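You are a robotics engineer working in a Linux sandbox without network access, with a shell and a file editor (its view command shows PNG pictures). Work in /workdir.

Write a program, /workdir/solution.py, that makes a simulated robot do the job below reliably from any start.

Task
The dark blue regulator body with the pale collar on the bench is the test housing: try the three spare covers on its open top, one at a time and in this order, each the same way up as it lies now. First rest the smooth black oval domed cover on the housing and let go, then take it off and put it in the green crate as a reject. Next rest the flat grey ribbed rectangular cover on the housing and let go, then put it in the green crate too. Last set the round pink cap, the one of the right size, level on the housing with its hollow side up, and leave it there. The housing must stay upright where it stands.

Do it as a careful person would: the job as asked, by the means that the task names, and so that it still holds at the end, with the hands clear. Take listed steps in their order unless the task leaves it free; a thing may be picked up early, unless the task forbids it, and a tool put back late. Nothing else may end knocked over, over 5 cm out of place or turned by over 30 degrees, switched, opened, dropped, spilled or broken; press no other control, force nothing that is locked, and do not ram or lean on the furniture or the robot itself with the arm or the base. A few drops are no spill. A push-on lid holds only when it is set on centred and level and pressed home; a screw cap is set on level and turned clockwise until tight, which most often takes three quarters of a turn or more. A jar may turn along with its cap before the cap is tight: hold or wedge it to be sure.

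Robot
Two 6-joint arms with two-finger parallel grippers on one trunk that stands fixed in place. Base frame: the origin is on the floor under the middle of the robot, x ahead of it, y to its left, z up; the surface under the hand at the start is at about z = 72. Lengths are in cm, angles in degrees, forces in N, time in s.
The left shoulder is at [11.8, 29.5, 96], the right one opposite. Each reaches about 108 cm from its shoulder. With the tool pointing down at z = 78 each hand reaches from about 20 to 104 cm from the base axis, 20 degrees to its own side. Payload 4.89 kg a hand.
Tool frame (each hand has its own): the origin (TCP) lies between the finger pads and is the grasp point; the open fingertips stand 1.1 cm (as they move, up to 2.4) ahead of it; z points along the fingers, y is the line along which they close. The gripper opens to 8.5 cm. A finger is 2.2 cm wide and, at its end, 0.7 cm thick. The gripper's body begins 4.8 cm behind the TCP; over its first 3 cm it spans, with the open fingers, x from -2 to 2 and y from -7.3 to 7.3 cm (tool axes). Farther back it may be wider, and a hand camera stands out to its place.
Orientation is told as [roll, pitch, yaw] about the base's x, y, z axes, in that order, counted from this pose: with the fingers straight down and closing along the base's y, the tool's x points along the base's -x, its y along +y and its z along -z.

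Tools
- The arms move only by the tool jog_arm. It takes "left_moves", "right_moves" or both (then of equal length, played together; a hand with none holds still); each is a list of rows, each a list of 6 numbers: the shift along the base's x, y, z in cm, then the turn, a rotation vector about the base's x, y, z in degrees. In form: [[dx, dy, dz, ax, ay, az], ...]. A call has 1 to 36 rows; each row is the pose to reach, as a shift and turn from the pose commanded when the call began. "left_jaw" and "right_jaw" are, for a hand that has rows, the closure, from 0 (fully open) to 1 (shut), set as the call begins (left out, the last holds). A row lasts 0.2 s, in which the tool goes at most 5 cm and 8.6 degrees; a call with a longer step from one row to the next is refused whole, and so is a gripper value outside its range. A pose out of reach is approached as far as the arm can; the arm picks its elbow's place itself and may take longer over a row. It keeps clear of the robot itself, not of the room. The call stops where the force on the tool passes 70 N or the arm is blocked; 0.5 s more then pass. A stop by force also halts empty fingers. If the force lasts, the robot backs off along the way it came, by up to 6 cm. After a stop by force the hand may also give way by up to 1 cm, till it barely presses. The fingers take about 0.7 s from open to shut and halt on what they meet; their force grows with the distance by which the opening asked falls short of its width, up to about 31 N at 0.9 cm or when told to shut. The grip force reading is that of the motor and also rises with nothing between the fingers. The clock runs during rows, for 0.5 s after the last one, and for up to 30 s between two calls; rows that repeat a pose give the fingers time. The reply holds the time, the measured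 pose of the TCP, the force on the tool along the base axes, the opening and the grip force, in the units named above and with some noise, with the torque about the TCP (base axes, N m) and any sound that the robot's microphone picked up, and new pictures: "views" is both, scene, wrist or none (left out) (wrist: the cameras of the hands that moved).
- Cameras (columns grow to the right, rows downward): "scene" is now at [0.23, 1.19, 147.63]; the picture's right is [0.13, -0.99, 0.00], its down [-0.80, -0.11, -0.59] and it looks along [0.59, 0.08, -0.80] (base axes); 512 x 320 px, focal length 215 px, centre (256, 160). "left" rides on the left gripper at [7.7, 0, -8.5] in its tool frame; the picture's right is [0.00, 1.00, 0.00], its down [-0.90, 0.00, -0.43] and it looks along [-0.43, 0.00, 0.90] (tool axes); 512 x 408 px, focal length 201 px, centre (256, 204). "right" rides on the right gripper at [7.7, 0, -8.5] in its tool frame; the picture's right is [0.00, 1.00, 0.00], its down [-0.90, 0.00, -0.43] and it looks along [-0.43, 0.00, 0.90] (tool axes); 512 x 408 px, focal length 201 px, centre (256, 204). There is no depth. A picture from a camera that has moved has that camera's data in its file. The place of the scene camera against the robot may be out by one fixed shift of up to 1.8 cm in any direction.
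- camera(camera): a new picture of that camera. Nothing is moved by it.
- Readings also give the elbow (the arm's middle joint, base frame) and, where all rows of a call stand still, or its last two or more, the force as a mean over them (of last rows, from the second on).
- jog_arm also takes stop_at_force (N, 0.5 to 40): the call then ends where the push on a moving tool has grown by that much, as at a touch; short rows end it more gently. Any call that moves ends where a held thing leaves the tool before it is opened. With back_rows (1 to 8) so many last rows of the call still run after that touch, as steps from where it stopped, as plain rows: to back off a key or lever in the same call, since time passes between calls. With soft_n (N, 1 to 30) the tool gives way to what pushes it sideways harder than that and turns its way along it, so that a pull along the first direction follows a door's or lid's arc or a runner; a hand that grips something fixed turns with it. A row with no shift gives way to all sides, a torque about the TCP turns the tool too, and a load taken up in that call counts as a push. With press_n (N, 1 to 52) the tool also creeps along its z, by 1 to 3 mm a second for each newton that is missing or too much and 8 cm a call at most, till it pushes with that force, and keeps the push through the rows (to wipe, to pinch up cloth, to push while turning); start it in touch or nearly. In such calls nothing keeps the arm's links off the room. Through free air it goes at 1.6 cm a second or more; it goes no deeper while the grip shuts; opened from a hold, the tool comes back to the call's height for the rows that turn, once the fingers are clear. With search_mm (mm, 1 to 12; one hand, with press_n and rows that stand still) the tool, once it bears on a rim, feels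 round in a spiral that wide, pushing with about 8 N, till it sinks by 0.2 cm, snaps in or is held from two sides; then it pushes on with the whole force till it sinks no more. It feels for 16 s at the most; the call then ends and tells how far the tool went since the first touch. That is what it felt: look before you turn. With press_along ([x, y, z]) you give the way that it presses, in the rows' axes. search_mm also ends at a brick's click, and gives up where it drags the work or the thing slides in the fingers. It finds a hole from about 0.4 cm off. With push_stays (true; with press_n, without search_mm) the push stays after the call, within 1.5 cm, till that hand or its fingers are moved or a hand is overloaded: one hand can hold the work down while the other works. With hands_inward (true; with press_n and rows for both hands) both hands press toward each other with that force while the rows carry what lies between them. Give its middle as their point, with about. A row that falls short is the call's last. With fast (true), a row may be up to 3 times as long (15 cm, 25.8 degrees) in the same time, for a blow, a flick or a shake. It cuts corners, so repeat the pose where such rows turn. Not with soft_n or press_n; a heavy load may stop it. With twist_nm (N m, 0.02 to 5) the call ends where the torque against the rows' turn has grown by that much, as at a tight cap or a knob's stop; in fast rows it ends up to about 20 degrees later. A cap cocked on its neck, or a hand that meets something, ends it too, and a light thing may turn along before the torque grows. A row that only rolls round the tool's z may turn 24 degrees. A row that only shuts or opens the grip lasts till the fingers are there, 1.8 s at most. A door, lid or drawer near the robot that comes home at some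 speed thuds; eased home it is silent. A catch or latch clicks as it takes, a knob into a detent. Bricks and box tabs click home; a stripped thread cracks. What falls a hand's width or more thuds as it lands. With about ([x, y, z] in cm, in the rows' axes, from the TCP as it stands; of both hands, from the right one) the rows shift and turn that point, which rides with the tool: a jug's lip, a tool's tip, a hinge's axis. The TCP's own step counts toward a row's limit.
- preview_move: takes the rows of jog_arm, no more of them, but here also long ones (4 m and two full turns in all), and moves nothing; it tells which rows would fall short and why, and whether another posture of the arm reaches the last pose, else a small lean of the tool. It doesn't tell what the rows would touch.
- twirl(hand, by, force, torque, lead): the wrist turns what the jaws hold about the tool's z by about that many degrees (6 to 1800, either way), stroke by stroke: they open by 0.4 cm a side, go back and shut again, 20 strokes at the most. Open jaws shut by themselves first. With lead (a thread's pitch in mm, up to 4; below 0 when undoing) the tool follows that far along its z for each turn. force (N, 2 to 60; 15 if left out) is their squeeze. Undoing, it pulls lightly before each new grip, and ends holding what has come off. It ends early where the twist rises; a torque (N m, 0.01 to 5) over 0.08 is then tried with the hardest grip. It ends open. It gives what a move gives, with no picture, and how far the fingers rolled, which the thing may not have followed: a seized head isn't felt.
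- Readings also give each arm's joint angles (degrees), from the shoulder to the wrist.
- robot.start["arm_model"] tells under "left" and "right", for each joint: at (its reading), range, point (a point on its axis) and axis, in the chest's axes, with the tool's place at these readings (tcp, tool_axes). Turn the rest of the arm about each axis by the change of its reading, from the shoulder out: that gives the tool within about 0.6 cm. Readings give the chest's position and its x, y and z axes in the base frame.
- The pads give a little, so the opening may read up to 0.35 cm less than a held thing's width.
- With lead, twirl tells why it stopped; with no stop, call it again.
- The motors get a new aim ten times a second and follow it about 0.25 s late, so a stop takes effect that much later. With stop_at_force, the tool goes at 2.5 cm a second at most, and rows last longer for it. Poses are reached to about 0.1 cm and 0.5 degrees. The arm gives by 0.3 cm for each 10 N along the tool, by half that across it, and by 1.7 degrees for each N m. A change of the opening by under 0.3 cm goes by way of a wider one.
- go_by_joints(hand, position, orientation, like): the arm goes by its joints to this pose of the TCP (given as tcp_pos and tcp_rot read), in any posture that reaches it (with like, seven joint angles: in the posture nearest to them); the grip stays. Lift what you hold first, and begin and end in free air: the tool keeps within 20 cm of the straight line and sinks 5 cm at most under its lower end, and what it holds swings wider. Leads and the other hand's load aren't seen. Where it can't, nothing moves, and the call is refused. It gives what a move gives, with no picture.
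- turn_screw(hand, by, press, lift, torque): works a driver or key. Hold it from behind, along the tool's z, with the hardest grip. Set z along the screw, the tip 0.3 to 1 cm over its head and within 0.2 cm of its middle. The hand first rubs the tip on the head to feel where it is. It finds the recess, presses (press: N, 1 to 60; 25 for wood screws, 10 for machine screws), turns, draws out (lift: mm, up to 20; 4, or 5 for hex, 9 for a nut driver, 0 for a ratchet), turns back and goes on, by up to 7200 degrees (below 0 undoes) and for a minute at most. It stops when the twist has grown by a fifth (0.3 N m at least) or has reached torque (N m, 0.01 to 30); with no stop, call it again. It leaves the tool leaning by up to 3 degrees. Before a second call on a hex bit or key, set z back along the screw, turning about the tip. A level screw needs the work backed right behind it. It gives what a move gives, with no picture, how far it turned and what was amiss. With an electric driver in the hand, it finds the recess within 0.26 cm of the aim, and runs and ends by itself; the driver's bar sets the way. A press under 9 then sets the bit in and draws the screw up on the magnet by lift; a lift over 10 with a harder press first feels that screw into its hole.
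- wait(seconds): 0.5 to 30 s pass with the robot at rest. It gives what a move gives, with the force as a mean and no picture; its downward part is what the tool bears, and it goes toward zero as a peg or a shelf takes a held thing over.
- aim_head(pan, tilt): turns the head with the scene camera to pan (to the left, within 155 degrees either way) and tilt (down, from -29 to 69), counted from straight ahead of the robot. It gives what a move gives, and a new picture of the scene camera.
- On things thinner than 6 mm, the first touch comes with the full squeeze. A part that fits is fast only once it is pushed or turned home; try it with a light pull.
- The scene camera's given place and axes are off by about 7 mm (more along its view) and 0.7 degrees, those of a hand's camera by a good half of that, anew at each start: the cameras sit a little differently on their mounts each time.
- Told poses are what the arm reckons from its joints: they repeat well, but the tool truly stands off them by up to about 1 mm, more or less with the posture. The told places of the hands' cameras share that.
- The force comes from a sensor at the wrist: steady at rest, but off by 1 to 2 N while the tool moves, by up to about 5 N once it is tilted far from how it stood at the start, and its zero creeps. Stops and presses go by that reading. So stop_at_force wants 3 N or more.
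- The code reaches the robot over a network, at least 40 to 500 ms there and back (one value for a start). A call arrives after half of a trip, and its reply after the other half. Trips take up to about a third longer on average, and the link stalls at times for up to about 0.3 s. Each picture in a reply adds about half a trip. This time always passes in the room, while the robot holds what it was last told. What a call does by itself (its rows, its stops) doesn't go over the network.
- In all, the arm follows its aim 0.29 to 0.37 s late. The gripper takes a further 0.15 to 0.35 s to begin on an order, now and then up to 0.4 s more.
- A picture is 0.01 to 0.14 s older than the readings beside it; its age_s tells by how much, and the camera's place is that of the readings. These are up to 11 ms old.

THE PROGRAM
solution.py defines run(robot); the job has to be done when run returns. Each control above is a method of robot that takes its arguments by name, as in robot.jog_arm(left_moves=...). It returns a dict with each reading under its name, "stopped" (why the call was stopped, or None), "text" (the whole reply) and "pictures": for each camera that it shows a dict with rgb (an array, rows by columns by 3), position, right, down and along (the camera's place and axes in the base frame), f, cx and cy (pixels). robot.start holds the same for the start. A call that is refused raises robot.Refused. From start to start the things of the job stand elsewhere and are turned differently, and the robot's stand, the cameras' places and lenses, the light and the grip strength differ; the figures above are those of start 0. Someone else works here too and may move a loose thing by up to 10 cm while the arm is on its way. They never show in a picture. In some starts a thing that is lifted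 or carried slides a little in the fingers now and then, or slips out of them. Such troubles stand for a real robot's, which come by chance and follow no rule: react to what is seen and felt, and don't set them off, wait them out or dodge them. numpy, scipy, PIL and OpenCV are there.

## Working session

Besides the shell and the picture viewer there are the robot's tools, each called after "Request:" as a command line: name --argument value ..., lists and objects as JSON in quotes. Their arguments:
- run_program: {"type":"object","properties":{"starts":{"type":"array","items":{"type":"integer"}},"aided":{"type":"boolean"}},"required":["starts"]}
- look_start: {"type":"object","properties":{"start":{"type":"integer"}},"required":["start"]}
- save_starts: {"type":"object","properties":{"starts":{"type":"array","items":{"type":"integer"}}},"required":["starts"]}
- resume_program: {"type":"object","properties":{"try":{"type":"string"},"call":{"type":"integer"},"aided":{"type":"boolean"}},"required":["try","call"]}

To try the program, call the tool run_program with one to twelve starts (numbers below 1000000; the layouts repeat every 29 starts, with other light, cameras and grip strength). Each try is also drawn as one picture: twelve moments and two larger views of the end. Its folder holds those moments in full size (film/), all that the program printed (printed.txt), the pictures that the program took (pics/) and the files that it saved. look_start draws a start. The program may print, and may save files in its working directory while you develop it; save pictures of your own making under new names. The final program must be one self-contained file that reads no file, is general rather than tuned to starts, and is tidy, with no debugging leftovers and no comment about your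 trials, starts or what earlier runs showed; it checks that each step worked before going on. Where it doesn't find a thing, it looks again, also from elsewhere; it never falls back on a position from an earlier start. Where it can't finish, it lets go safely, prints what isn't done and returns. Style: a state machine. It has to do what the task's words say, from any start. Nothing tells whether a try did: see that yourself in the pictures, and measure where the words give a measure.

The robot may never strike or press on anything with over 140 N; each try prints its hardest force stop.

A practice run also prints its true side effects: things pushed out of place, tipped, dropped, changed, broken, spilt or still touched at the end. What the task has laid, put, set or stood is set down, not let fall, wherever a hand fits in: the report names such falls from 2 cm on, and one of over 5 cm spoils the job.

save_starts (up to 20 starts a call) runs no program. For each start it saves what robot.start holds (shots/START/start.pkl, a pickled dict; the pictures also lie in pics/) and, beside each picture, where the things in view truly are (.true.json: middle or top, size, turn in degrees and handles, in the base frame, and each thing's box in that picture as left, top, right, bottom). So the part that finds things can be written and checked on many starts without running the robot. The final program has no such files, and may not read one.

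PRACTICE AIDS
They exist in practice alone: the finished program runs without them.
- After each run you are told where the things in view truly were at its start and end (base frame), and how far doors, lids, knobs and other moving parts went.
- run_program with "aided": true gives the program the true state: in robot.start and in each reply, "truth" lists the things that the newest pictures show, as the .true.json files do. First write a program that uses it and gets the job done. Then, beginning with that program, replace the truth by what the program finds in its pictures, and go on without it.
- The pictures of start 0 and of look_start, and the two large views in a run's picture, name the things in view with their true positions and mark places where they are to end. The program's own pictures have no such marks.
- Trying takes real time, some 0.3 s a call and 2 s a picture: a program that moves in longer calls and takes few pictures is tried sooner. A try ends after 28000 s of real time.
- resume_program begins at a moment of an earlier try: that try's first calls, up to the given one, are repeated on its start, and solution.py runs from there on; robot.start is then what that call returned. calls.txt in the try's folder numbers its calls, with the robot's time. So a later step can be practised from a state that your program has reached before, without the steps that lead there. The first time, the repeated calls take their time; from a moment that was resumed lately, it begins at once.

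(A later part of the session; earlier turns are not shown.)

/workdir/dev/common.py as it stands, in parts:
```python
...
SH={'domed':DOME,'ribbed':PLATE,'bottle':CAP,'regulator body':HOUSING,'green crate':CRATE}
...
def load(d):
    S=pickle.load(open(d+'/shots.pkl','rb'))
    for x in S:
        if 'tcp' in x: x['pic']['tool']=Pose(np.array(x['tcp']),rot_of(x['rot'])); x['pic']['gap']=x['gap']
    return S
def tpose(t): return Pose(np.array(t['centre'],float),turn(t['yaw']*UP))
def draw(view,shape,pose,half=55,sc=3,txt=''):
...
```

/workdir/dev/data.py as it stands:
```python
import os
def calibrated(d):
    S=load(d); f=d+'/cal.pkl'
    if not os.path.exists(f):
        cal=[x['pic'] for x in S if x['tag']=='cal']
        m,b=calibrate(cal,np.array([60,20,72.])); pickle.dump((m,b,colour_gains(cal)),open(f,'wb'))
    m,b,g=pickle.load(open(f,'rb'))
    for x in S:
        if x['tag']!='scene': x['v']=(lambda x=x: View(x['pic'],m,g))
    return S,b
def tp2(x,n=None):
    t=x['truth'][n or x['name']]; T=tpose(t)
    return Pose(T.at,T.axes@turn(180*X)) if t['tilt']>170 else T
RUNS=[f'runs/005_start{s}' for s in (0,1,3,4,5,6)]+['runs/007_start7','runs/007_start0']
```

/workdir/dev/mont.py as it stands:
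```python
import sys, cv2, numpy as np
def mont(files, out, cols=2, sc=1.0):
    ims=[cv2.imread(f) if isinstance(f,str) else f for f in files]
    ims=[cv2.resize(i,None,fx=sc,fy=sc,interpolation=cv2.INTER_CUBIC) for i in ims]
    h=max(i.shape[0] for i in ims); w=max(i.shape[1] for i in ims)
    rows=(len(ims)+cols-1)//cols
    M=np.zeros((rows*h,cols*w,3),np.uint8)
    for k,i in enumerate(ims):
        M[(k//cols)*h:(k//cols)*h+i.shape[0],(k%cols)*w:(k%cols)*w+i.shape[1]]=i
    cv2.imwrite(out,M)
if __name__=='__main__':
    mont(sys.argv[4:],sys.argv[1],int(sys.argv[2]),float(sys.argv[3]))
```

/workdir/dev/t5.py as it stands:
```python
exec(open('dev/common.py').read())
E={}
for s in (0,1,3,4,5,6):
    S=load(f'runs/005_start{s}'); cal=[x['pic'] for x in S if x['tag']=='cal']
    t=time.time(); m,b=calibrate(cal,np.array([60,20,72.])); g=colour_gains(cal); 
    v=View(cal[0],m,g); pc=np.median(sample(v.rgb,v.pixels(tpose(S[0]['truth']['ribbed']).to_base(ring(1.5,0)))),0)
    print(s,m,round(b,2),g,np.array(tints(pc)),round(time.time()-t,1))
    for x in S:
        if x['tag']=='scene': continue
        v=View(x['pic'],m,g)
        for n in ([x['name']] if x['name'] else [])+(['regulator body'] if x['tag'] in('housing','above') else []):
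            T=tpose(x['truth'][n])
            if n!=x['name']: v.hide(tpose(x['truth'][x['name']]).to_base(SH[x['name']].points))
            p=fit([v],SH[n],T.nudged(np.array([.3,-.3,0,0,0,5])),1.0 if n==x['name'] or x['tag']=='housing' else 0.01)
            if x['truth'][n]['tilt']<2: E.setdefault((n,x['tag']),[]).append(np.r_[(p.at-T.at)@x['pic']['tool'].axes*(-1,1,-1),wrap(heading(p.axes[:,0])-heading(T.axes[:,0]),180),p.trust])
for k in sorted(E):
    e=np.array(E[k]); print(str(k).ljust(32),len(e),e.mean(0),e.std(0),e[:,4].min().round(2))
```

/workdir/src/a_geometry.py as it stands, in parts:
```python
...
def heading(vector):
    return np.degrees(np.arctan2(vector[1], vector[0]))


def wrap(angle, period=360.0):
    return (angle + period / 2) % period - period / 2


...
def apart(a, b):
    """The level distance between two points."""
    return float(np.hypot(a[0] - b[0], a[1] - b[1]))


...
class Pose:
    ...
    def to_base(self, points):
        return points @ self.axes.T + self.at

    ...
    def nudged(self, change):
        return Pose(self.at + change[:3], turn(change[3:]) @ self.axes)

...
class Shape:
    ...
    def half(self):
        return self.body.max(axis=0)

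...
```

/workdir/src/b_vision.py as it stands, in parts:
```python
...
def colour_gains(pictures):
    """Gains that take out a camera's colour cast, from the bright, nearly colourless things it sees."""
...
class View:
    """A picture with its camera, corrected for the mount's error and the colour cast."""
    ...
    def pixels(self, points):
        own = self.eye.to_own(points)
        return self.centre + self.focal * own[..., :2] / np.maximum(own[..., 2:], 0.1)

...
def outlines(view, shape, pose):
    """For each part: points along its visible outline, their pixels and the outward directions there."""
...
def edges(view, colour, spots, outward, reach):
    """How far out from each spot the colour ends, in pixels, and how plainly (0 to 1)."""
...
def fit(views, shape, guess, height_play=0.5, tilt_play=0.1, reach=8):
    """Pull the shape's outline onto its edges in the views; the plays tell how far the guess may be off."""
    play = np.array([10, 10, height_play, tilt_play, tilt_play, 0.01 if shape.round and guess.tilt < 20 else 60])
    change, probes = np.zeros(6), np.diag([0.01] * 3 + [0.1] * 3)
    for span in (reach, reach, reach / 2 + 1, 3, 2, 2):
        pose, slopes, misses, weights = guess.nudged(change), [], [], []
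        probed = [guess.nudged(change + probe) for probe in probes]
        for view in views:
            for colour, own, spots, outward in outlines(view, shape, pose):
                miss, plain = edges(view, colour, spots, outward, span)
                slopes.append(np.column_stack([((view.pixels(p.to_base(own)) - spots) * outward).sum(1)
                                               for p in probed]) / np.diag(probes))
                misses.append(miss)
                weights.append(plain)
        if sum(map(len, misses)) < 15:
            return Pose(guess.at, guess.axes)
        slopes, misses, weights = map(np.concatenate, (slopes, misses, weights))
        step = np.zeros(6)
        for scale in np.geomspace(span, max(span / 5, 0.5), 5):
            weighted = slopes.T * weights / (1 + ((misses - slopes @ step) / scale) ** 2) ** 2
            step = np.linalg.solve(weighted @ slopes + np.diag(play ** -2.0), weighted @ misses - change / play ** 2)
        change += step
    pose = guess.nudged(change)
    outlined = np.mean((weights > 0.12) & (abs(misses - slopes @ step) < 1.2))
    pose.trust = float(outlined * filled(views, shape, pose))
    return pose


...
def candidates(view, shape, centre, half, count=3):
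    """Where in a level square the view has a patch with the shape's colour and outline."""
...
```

View /workdir/dev/a.png

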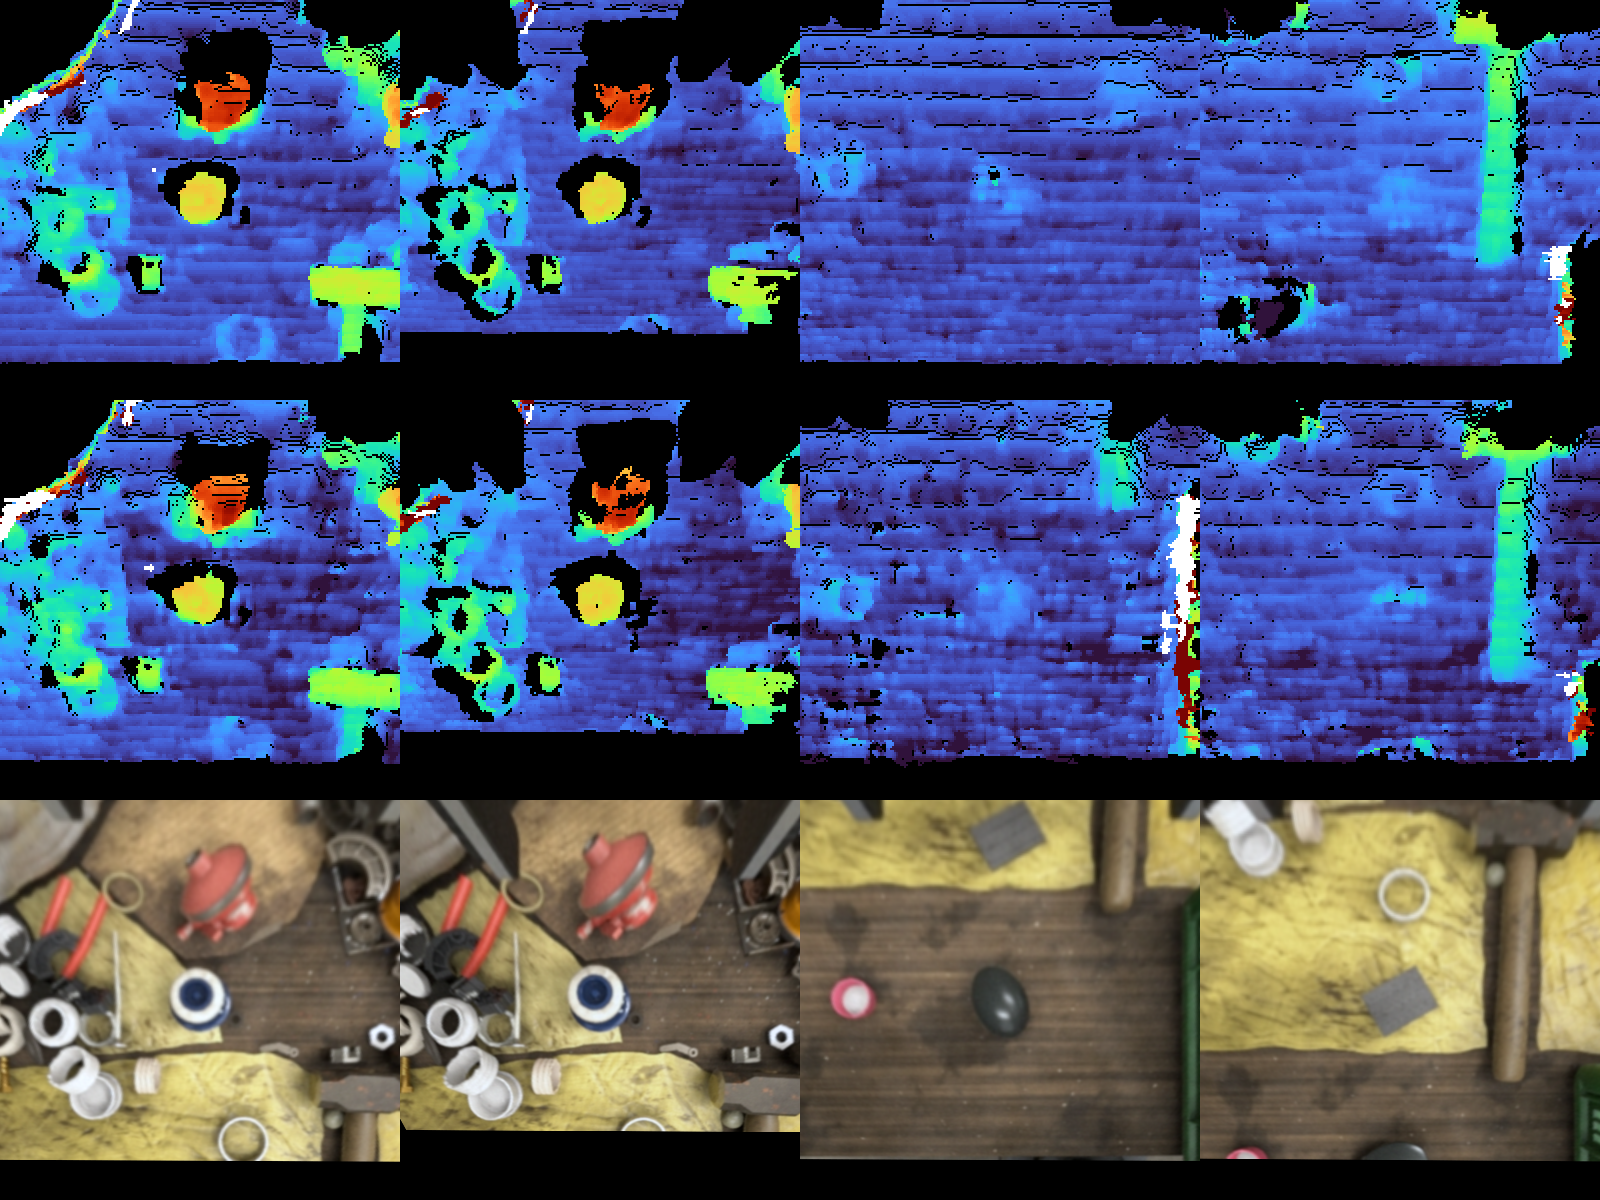

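```bash
cd /workdir && sed -i 's/\]\]\.points/]].skin/' dev/t5.py && python dev/t5.py | tail -28 | grep -v -e ribbed -e regul
cat > dev/t10.py <<'E'
exec(open('dev/common.py').read())
for r in RUNS:
    S,b=calibrated(r); cal=[x for x in S if x['tag']=='cal']; V=[x['v']() for x in cal]
    for n,sh in SH.items():
        t=time.time(); T=tpose(cal[-1]['truth'][n]); C=[]
        for v in V[:3]:
            for c in candidates(v,sh,np.array([62,12,b+sh.half[2]]),42):
                if all(apart(c.at,o.at)>1.5 for o in C): C.append(c)
        F=sorted([fit(V[:3],sh,c,0.5) for c in C],key=lambda p:-p.trust)
        print(r[-10:],n[:6],len(C),round(time.time()-t,1),[(round(p.trust,2),round(apart(p.at,T.at),1)) for p in F[:4]])
E
python dev/t10.py
```

```text
('bottle', 'close')              5 [-0.05  0.02  0.07  5.    0.93] [0.07 0.06 0.05 0.   0.04] 0.85
('bottle', 'final')              10 [ 0.01  0.05 -0.02  5.    0.75] [0.09 0.08 0.1  0.   0.05] 0.64
('bottle', 'grip')               5 [-0.06 -0.    0.08  5.    0.81] [0.06 0.08 0.04 0.   0.05] 0.72
('bottle', 'high')               5 [-0.09 -0.01  0.74  5.    0.95] [0.07 0.08 0.18 0.   0.01] 0.93
('bottle', 'housing')            5 [-0.04  0.01  0.05  5.    0.68] [0.06 0.07 0.05 0.   0.01] 0.66
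('bottle', 'hover')              5 [-0.06  0.02  0.07  5.    0.86] [0.07 0.07 0.04 0.   0.04] 0.81
('bottle', 'lift')               5 [-0.1  -0.01  0.1   5.    0.78] [0.05 0.07 0.06 0.   0.04] 0.72
('domed', 'above')               4 [0.02 0.07 0.04 1.58 0.51] [0.29 0.08 0.05 3.25 0.08] 0.41
('domed', 'close')               15 [ 0.05 -0.01 -0.18  1.06  0.59] [0.22 0.11 0.42 1.7  0.09] 0.45
('domed', 'crate')               4 [ 0.04 -0.01  0.13  1.58  0.64] [0.13 0.07 0.05 1.99 0.05] 0.58
('domed', 'crated')              5 [ 0.56 -0.09 -1.15  6.91  0.56] [0.35 0.09 0.6  3.75 0.05] 0.48
('domed', 'grip')                10 [ 0.3  -0.05 -0.18  3.84  0.41] [0.22 0.1  0.22 4.98 0.09] 0.29
('domed', 'high')                6 [-0.04 -0.01 -0.23  0.18  0.76] [0.09 0.07 0.09 0.66 0.04] 0.7
('domed', 'housing')             4 [ 0.02  0.1   0.13 -0.2   0.52] [0.23 0.04 0.07 2.07 0.07] 0.41
('domed', 'hover')               10 [ 0.19  0.01 -0.1   0.27  0.55] [0.45 0.1  0.41 2.25 0.11] 0.39
('domed', 'lift')                10 [ 0.23 -0.06 -0.09  2.91  0.46] [0.29 0.12 0.32 3.06 0.13] 0.29
005_start0 domed 6 1.0 [(0.73, 0.1), (0.25, 50.5), (0.21, 17.1), (0.17, 49.6)]
005_start0 ribbed 6 1.0 [(0.7, 0.1), (0.45, 47.5), (0.43, 38.5), (0.32, 21.7)]
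005_start0 bottle 2 0.2 [(0.79, 0.1), (0.77, 0.1)]
005_start0 regula 5 0.7 [(0.45, 0.1), (0.04, 3.4), (0.04, 3.5), (0.03, 4.0)]
005_start0 green  4 0.2 [(0.01, 35.9), (0.01, 7.2), (0.01, 34.4), (0.0, 12.1)]
005_start1 domed 5 0.9 [(0.73, 0.0), (0.36, 55.9), (0.31, 18.4), (0.23, 58.2)]
005_start1 ribbed 6 1.0 [(0.78, 0.1), (0.4, 35.3), (0.36, 41.8), (0.33, 47.3)]
005_start1 bottle 3 0.2 [(0.86, 0.0), (0.86, 0.0), (0.02, 3.2)]
005_start1 regula 3 0.5 [(0.67, 0.2), (0.03, 3.4), (0.01, 3.5)]
005_start1 green  2 0.1 [(0.0, 13.8), (0.0, 38.0)]
005_start3 domed 7 1.0 [(0.64, 0.1), (0.33, 65.2), (0.26, 62.1), (0.2, 63.4)]
005_start3 ribbed 5 0.9 [(0.79, 0.1), (0.37, 38.7), (0.31, 57.1), (0.26, 17.6)]
005_start3 bottle 3 0.2 [(0.72, 0.0), (0.72, 0.0), (0.02, 3.3)]
005_start3 regula 4 0.6 [(0.65, 0.1), (0.03, 3.4), (0.02, 3.7), (0.02, 3.6)]
005_start3 green  0 0.1 []
005_start4 domed 6 1.0 [(0.57, 0.2), (0.42, 51.6), (0.37, 54.0), (0.24, 53.6)]
005_start4 ribbed 5 0.9 [(0.81, 0.3), (0.48, 44.5), (0.3, 48.0), (0.28, 15.7)]
005_start4 bottle 3 0.2 [(0.87, 0.2), (0.87, 0.2), (0.03, 3.1)]
005_start4 regula 5 0.7 [(0.68, 0.2), (0.05, 3.5), (0.02, 3.7), (0.01, 43.6)]
005_start4 green  0 0.1 []
005_start5 domed 7 1.1 [(0.61, 0.2), (0.32, 54.7), (0.22, 52.0), (0.15, 51.5)]
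005_start5 ribbed 6 0.9 [(0.82, 0.2), (0.46, 59.9), (0.28, 55.4), (0.26, 13.1)]
005_start5 bottle 3 0.2 [(0.75, 0.2), (0.04, 3.2), (0.02, 3.2)]
005_start5 regula 3 0.5 [(0.69, 0.1), (0.04, 3.4), (0.02, 3.7)]Traceback (most recent call last):
  File "/workdir/dev/t10.py", line 5, in <module>
    t=time.time(); T=tpose(cal[-1]['truth'][n]); C=[]
                           ~~~~~~~~~~~~~~~~^^^
KeyError: 'green crate'
```

```bash
cd /workdir && python - <<'E'
s=open('src/b_vision.py').read()
s=s.replace('''        for view in views:
            for colour, own, spots, outward in outlines(view, shape, pose):
                miss, plain = edges(view, colour, spots, outward, span)
                slopes.append(np.column_stack([((view.pixels(p.to_base(own)) - spots) * outward).sum(1)
                                               for p in probed]) / np.diag(probes))
''','''        for view in views:
            unit = max(1.0, 0.035 * min(shape.radius, 5) * view.focal / np.linalg.norm(pose.at - view.eye.at))
            for colour, own, spots, outward in outlines(view, shape, pose):
                miss, plain = edges(view, colour, spots, unit * outward, span)
                slopes.append(np.column_stack([((view.pixels(p.to_base(own)) - spots) * outward).sum(1)
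                                               for p in probed]) / np.diag(probes) / unit)
''')
open('src/b_vision.py','w').write(s)
E
cat > dev/t5.py <<'E'
exec(open('dev/common.py').read())
E={}
for r in RUNS:
    S,b=calibrated(r)
    for x in S:
        if x['tag']=='scene' or x['name'] not in sys.argv[2:]: continue
        v=x['v'](); n=x['name']; T=tp2(x)
        p=fit([v],SH[n],T.nudged(np.array([.3,-.3,0,0,0,5])),float(sys.argv[1]),reach=6)
        if x['truth'][n]['tilt']<2: E.setdefault((n,x['tag']),[]).append(np.r_[(p.at-T.at)@x['pic']['tool'].axes*(-1,1,-1),wrap(heading(p.axes[:,0])-heading(T.axes[:,0]),180),p.trust])
for k in sorted(E):
    e=np.array(E[k]); print(str(k).ljust(26),len(e),e.mean(0),e.std(0),e[:,4].min().round(2))
E
python dev/t5.py 1 domed; python dev/t5.py 0.003 domed
cat > dev/t11.py <<'E'
exec(open('dev/common.py').read())
ims=[]
for r in RUNS[-2:]:
    S,b=calibrated(r)
    for x in S:
        if x['tag'] in('scene','cratelook'):
            v=x['v']() if 'v' in x else View(x['pic'],gains=colour_gains([x['pic']]))
            im=np.clip(v.rgb,0,255); im[...,0]+=v.colour('green')*150*(r==RUNS[-1]); im=np.clip(im,0,255).astype(np.uint8)[...,::-1].copy()
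            for col,own,sp,o in outlines(v,CRATE,tpose(S[0]['truth']['green crate'])):
                for q in sp: cv2.circle(im,(int(q[0]),int(q[1])),1,(255,0,255),-1)
            ims.append(im)
mont(ims,'dev/a.png',4,0.85)
E
python dev/t11.py
```

```text
('domed', 'above')         4 [-0.08  0.08  0.11  0.17  0.76] [0.06 0.07 0.1  1.37 0.02] 0.72
('domed', 'close')         15 [-0.    0.01 -0.08  0.09  0.76] [0.11 0.11 0.12 1.43 0.04] 0.69
('domed', 'crate')         4 [-0.09  0.02  0.19 -0.36  0.84] [0.05 0.04 0.06 0.15 0.01] 0.82
('domed', 'crated')        5 [ 0.61 -0.1  -1.25  7.51  0.56] [0.3  0.07 0.44 2.8  0.05] 0.49
('domed', 'grip')          10 [ 0.07 -0.01  0.05 -0.71  0.65] [0.22 0.09 0.19 2.69 0.13] 0.44
('domed', 'high')          6 [-0.04 -0.01 -0.22  0.23  0.76] [0.09 0.07 0.08 0.61 0.04] 0.7
('domed', 'housing')       4 [-0.01  0.07  0.14  0.9   0.78] [0.09 0.06 0.06 1.2  0.04] 0.71
('domed', 'hover')         10 [ 0.12  0.01 -0.03  0.69  0.68] [0.22 0.12 0.16 2.66 0.08] 0.53
('domed', 'lift')          10 [-0.01 -0.01  0.11  0.23  0.67] [0.18 0.07 0.17 1.27 0.15] 0.42
('domed', 'stereo')        4 [ 0.01 -0.05 -0.35  0.83  0.78] [0.05 0.1  0.06 0.32 0.02] 0.76
('domed', 'up')            10 [ 0.   -0.05 -0.08 -0.42  0.63] [0.11 0.07 0.13 3.42 0.15] 0.44
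('domed', 'above')         4 [-0.04  0.09 -0.    0.37  0.73] [0.1  0.08 0.   1.66 0.06] 0.63
('domed', 'close')         15 [-0.02  0.02 -0.   -0.06  0.75] [0.07 0.1  0.   0.63 0.04] 0.67
('domed', 'crate')         4 [-0.    0.03  0.    0.11  0.81] [0.04 0.03 0.   0.59 0.05] 0.74
('domed', 'crated')        5 [0.14 0.04 0.   3.35 0.48] [0.26 0.06 0.   6.37 0.1 ] 0.33
('domed', 'grip')          10 [0.1  0.   0.   1.29 0.63] [0.14 0.08 0.   2.24 0.14] 0.37
('domed', 'high')          6 [-0.05 -0.   -0.    0.26  0.75] [0.09 0.07 0.   0.36 0.04] 0.69
('domed', 'housing')       4 [ 0.11  0.08 -0.    1.16  0.73] [0.09 0.07 0.   3.26 0.08] 0.63
('domed', 'hover')         10 [0.06 0.02 0.   0.26 0.68] [0.11 0.1  0.   0.54 0.09] 0.49
('domed', 'lift')          10 [ 0.09 -0.02  0.   -0.29  0.64] [0.14 0.1  0.   2.91 0.15] 0.42
('domed', 'stereo')        4 [-0.03 -0.05  0.    0.65  0.76] [0.05 0.09 0.   0.51 0.01] 0.74
('domed', 'up')            10 [-0.03 -0.04  0.01  0.21  0.62] [0.09 0.06 0.07 3.18 0.15] 0.41
```

View /workdir/dev/a.png

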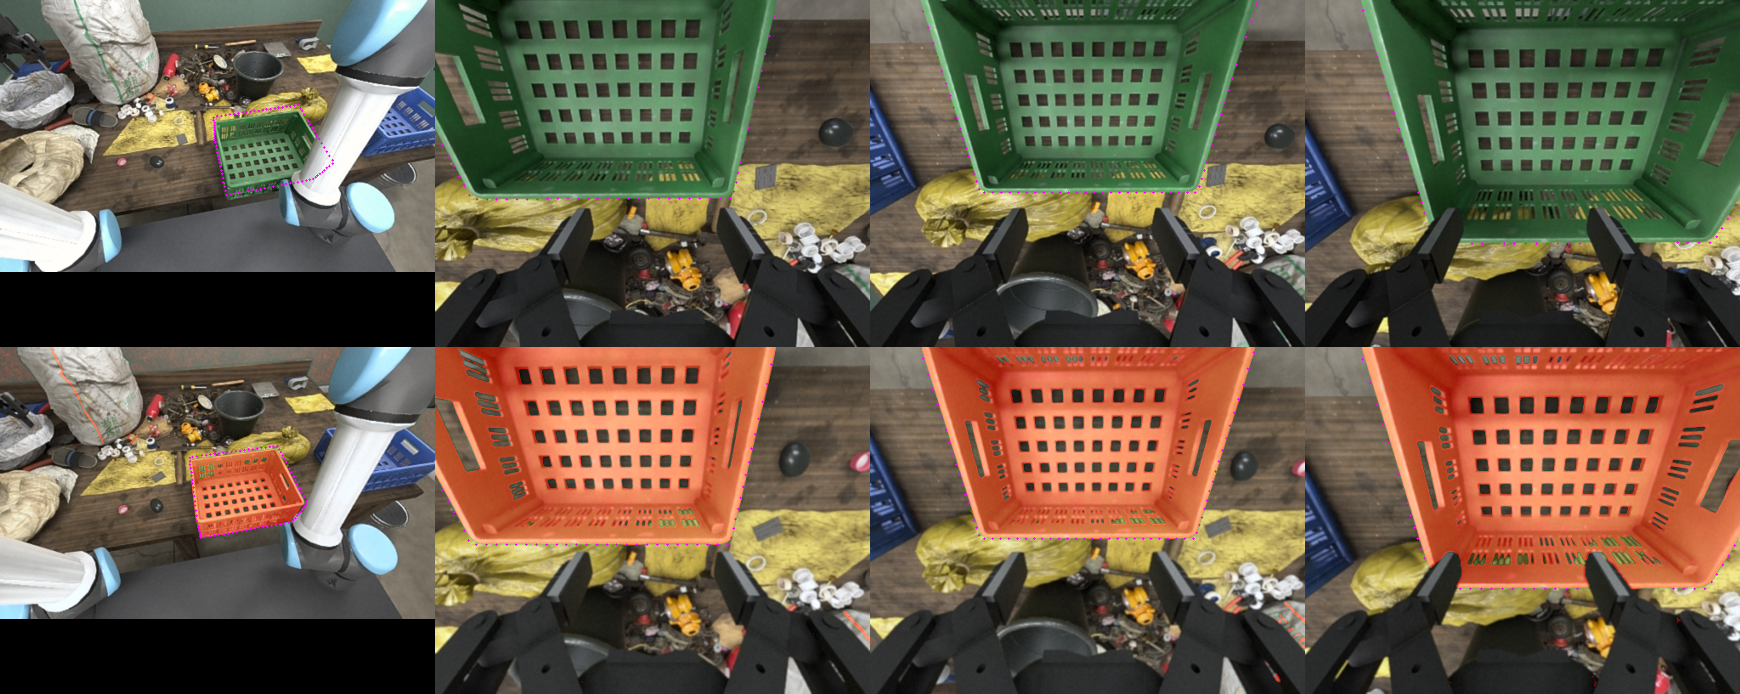

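```bash
cd /workdir && cat > dev/t12.py <<'E'
exec(open('dev/common.py').read())
import json
def err(p,T): return np.r_[p.at-T.at,wrap(heading(p.axes[:,0])-heading(T.axes[:,0]),180),p.trust]
E=[]
for s in range(40):
    st=pickle.load(open(f'shots/{s}/start.pkl','rb')); pic=st['pictures']['scene']
    T=tpose([t for t in json.load(open(f'shots/{s}/pics/000_scene.true.json'))['things'] if t['name']=='green crate'][0])
    v=View(pic,gains=colour_gains([pic])); c=candidates(v,CRATE,np.array([55,0,80.5]),55,1)[0]
    E.append(np.r_[err(c,T),err(fit([v],CRATE,c,0.01,reach=12),T)])
E=np.array(E); print(E.min(0),'\n',E.max(0))
for r in RUNS[-2:]:
    S,b=calibrated(r); T=tpose(S[0]['truth']['green crate']); pic=S[0]['pic']
    v=View(pic,gains=colour_gains([pic])); c=candidates(v,CRATE,np.array([55,0,80.5]),55,1)[0]; p=fit([v],CRATE,c,0.01,reach=12); print(err(c,T),err(p,T))
    for x in S:
        if x['tag']=='cratelook': print('   ',err(fit([x['v']()],CRATE,p,0.001,0.001,reach=16),T), [err(c,T) for c in candidates(x['v'](),CRATE,np.array([55,0,80.5]),55,1)])
    print('  cal',err(fit([x['v']() for x in S if x['tag']=='cal'],CRATE,p,0.001,0.001,reach=16),T))
print(st.keys()); print(st['text'][-900:])
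E
python dev/t12.py
```

```text
Traceback (most recent call last):
  File "/workdir/dev/t12.py", line 7, in <module>
    T=tpose([t for t in json.load(open(f'shots/{s}/pics/000_scene.true.json'))['things'] if t['name']=='green crate'][0])
            ~~~~~~~~~~~~~~~~~~~~~~~~~~~~~~~~~~~~~~~~~~~~~~~~~~~~~~~~~~~~~~~~~~~~~~~~~~~~~~~~~~~~~~~~~~~~~~~~~~~~~~~~~^^^
IndexError: list index out of range
```

```bash
cd /workdir && python - <<'E'
s=open('dev/t12.py').read()
s=s.replace("""    T=tpose([t for t in json.load(open(f'shots/{s}/pics/000_scene.true.json'))['things'] if t['name']=='green crate'][0])
""","""    T=[t for t in json.load(open(f'shots/{s}/pics/000_scene.true.json'))['things'] if t['name']=='green crate']
    if not T: print('none',s); continue
    T=tpose(T[0])
""")
open('dev/t12.py','w').write(s)
E
python dev/t12.py
```

```text
none 5
none 21
none 23
none 24
none 28
none 32
none 33
none 35
none 36
[-3.83 -2.57  0.    0.    0.   -1.96 -1.98 -0.   -1.19  0.42] 
 [1.17 2.43 0.   0.   0.   2.99 1.52 0.   1.45 0.82]
[-3.83  0.77  0.    0.    0.  ] [-2.4   0.79 -0.   -0.43  0.45]
    [-0.11 -0.15 -0.   -0.04  0.7 ] [array([-0.5, -0.9,  0. ,  0. ,  0. ])]
    [-0.08 -0.22 -0.    0.04  0.61] [array([-0.5, -0.9,  0. ,  0. ,  0. ])]
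    [-0.21  0.05 -0.    0.06  0.73] [array([-0.5 ,  0.77,  0.  ,  0.  ,  0.  ])]
  cal [-0.36 -0.92 -0.    0.03  0.66]
[-2.17  0.77  0.    0.    0.  ] [-0.07  0.71 -0.    2.16  0.63]
    [-0.11  0.05 -0.    0.08  0.68] [array([-0.5, -0.9,  0. ,  0. ,  0. ])]
    [-0.16  0.01 -0.    0.1   0.75] [array([-0.5, -0.9,  0. ,  0. ,  0. ])]
    [-0.19  0.19 -0.    0.02  0.72] [array([-0.5 ,  0.77,  0.  ,  0.  ,  0.  ])]
  cal [-0.13 -0.57 -0.    0.31  0.64]
dict_keys(['stopped', 'text', 'time_s', 'left_tcp_pos', 'left_tcp_rot', 'left_ft_force', 'left_torque', 'left_finger_gap', 'left_grasp_force', 'left_joint angles', 'left_elbow', 'right_tcp_pos', 'right_tcp_rot', 'right_ft_force', 'right_torque', 'right_finger_gap', 'right_grasp_force', 'right_joint angles', 'right_elbow', 'chest position', 'chest axes', 'head pan, tilt', 'pictures', 'arm_model'])
time_s: 0.0
left_tcp_pos: [45.73, 32.45, 120.09]
left_tcp_rot: [-0.1, -0.2, 0.0]
left_ft_force: [0.0, 0.0, 0.0]
left_torque: [0.0, 0.0, 0.0]
left_finger_gap: 8.5
left_grasp_force: 0.1
left_joint angles: [-5.7, -13.7, 0.0, 93.4, 79.9, 89.9, -5.7]
left_elbow: [-3.9, 40.29, 137.31]
right_tcp_pos: [46.93, -6.79, 116.42]
right_tcp_rot: [0.0, 0.0, 0.0]
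right_ft_force: [0.0, 0.0, 0.0]
right_torque: [0.0, 0.0, 0.0]
right_finger_gap: 8.5
right_grasp_force: 0.0
right_joint angles: [26.3, 4.3, 0.0, 82.4, 86.7, 90.0, 26.3]
right_elbow: [8.49, -40.01, 138.41]
chest position: [-0.0, -0.02, 96.0]
chest axes: [[1.0, -0.0002, 0.0], [0.0002, 1.0, 0.0], [0.0, 0.0, 1.0]]
head pan, tilt: [0.2, 53.7]
```

```bash
cd /workdir && cat > solution.py <<'E'
def run(robot):
    print([j['range'] for j in robot.start['arm_model']['left']['joints']] if 'joints' in robot.start['arm_model']['left'] else robot.start['arm_model']['left'].keys())
    o=robot.preview_move(left_moves=[[5,0,0,0,0,0]]); print({k:v for k,v in o.items() if k!='pictures'})
    o=robot.preview_move(left_moves=[[5,0,0,0,0,0],[0,0,70,0,0,0]]); print({k:v for k,v in o.items() if k!='pictures'})
    print(robot.start['left_tcp_pos'])
    o=robot.jog_arm(left_moves=[[0,0,4*i,0,0,0] for i in range(1,19)]); print(o['left_tcp_pos'],o['stopped'],o['text'][-260:])
    o=robot.jog_arm(left_moves=[[0,0,-4*i,0,0,0] for i in range(1,6)]); print(o['left_tcp_pos'],o['left_tcp_rot'],o['stopped'])
    o=robot.jog_arm(left_moves=[[0,0,0,0,0,0]]); print(o['left_tcp_pos'],o['stopped'])
    o=robot.camera(camera='left'); print(list(o))
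E
cat > dev/t13.py <<'E'
exec(open('dev/common.py').read())
ims=[]
for r in RUNS[-2:]:
    S,b=calibrated(r)
    for x in S:
        if x['name']=='ribbed' and x['tag'] in ('up','down'):
            ims.append(draw(x['v'](),PLATE,tp2(x),62,1.4))
mont(ims,'dev/b.png',10)
E
python dev/t13.py
```

```text
(no output)
```

Request:
run_program --starts '[0]' --aided true

```text
start 0: the program ran to its end; ended at 6 s after 6 calls; force stops 0; side effects: none; picture: runs/008_start0/film.png
truly, at the start (base frame, cm): domed plastic cover middle [45.0, 19.1, 73.4], turned -154.0 degrees; regulator body middle [86.4, 22.2, 74.6], turned -100.0 degrees; crate plastic top [40.5, -19.1, 73.2], turned -90.0 degrees; ribbed plastic cover middle [61.8, 18.3, 72.6], turned -60.0 degrees; bottle cap middle [45.2, 33.7, 72.8], turned 138.0 degrees; green crate middle [40.5, -19.1, 80.5], turned -90.0 degrees; open cream sack middle [50.7, 77.5, 81.6], turned -90.0 degrees
truly, at the end (base frame, cm): domed plastic cover middle [45.0, 19.1, 73.4], turned -154.0 degrees; regulator body middle [86.4, 22.2, 74.6], turned -100.0 degrees; crate plastic top [40.5, -19.1, 73.2], turned -90.0 degrees; ribbed plastic cover middle [61.8, 18.3, 72.6], turned -60.0 degrees; bottle cap middle [45.2, 33.7, 72.8], turned 138.0 degrees; green crate middle [40.5, -19.1, 80.5], turned -90.0 degrees
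72.4, 76.9]}, {'name': 'crate plastic', 'top': [40.5, -19.1, 73.2], 'size': [36.2, 26.2], 'yaw': -90.0}, {'name': 'ribbed plastic cover', 'centre': [61.8, 18.3, 72.6], 'size': [6.4, 4.8, 0.5], 'yaw': -60.0, 'tilt': 0, 'foot_top_z': [72.4, 72.9]}, {'name': 'bottle cap', 'centre': [45.2, 33.7, 72.8], 'size': [3.8, 3.7, 1.6], 'yaw': 138.0, 'tilt': 0, 'foot_top_z': [72.0, 73.6]}, {'name': 'green crate', 'centre': [40.5, -19.1, 80.5], 'size': [40.0, 30.0, 17.0], 'yaw': -90.0, 'tilt': 0, 'foot_top_z': [72.0, 89.0], 'handles': [[40.5, 0.4, 87.5], [40.5, -38.6, 87.5]]}, {'name': 'open cream sack', 'centre': [50.7, 77.5, 81.6], 'size': [37.8, 39.1, 19.2], 'yaw': -90.0, 'tilt': 0, 'foot_top_z': [72.0, 91.2]}]}
{'stopped': None, 'text': 'left hand would fall short: row 2 (row 2: joint 3 at its end (1 is at the shoulder); short by 40.6 cm and 0.0 degrees; no clear posture reaches the last pose from here)', 'left hand would fall short': 'row 2 (row 2: joint 3 at its end (1 is at the shoulder); short by 40.6 cm and 0.0 degrees; no clear posture reaches the last pose from here)', 'truth': [{'name': 'domed plastic cover', 'centre': [45.0, 19.1, 73.4], 'size': [8.0, 7.8, 2.8], 'yaw': -154.0, 'tilt': 0, 'foot_top_z': [72.0, 74.8]}, {'name': 'regulator body', 'centre': [86.4, 22.2, 74.6], 'size': [6.2, 6.0, 4.5], 'yaw': -100.0, 'tilt': 0, 'foot_top_z': [72.4, 76.9]}, {'name': 'crate plastic', 'top': [40.5, -19.1, 73.2], 'size': [36.2, 26.2], 'yaw': -90.0}, {'name': 'ribbed plastic cover', 'centre': [61.8, 18.3, 72.6], 'size': [6.4, 4.8, 0.5], 'yaw': -60.0, 'tilt': 0, 'foot_top_z': [72.4, 72.9]}, {'name': 'bottle cap', 'centre': [45.2, 33.7, 72.8], 'size': [3.8, 3.7, 1.6], 'yaw': 138.0, 'tilt': 0, 'foot_top_z': [72.0, 73.6]}, {'name': 'green crate', 'centre': [40.5, -19.1, 80.5], 'size': [40.0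, 30.0, 17.0], 'yaw': -90.0, 'tilt': 0, 'foot_top_z': [72.0, 89.0], 'handles': [[40.5, 0.4, 87.5], [40.5, -38.6, 87.5]]}, {'name': 'open cream sack', 'centre': [50.7, 77.5, 81.6], 'size': [37.8, 39.1, 19.2], 'yaw': -90.0, 'tilt': 0, 'foot_top_z': [72.0, 91.2]}]}
[53.03, 49.05, 114.29]
[52.98, 49.07, 145.41] None  91.1, 90.0, 25.8]
right_elbow: [8.09, -40.19, 138.39]
left joints allow a turn about the tool's z of: [150.0, -200.0]
chest position: [0.03, 0.01, 96.01]
chest axes: [[1.0, 0.0, -0.0001], [0.0, 1.0, -0.0001], [0.0001, 0.0001, 1.0]]
head pan, tilt: [7.7, 53.6]
[52.96, 49.0, 125.39] [0.0, 0.1, 0.1] None
[52.96, 48.99, 125.35] None
['stopped', 'text', 'taken', 'truth', 'pictures']
```

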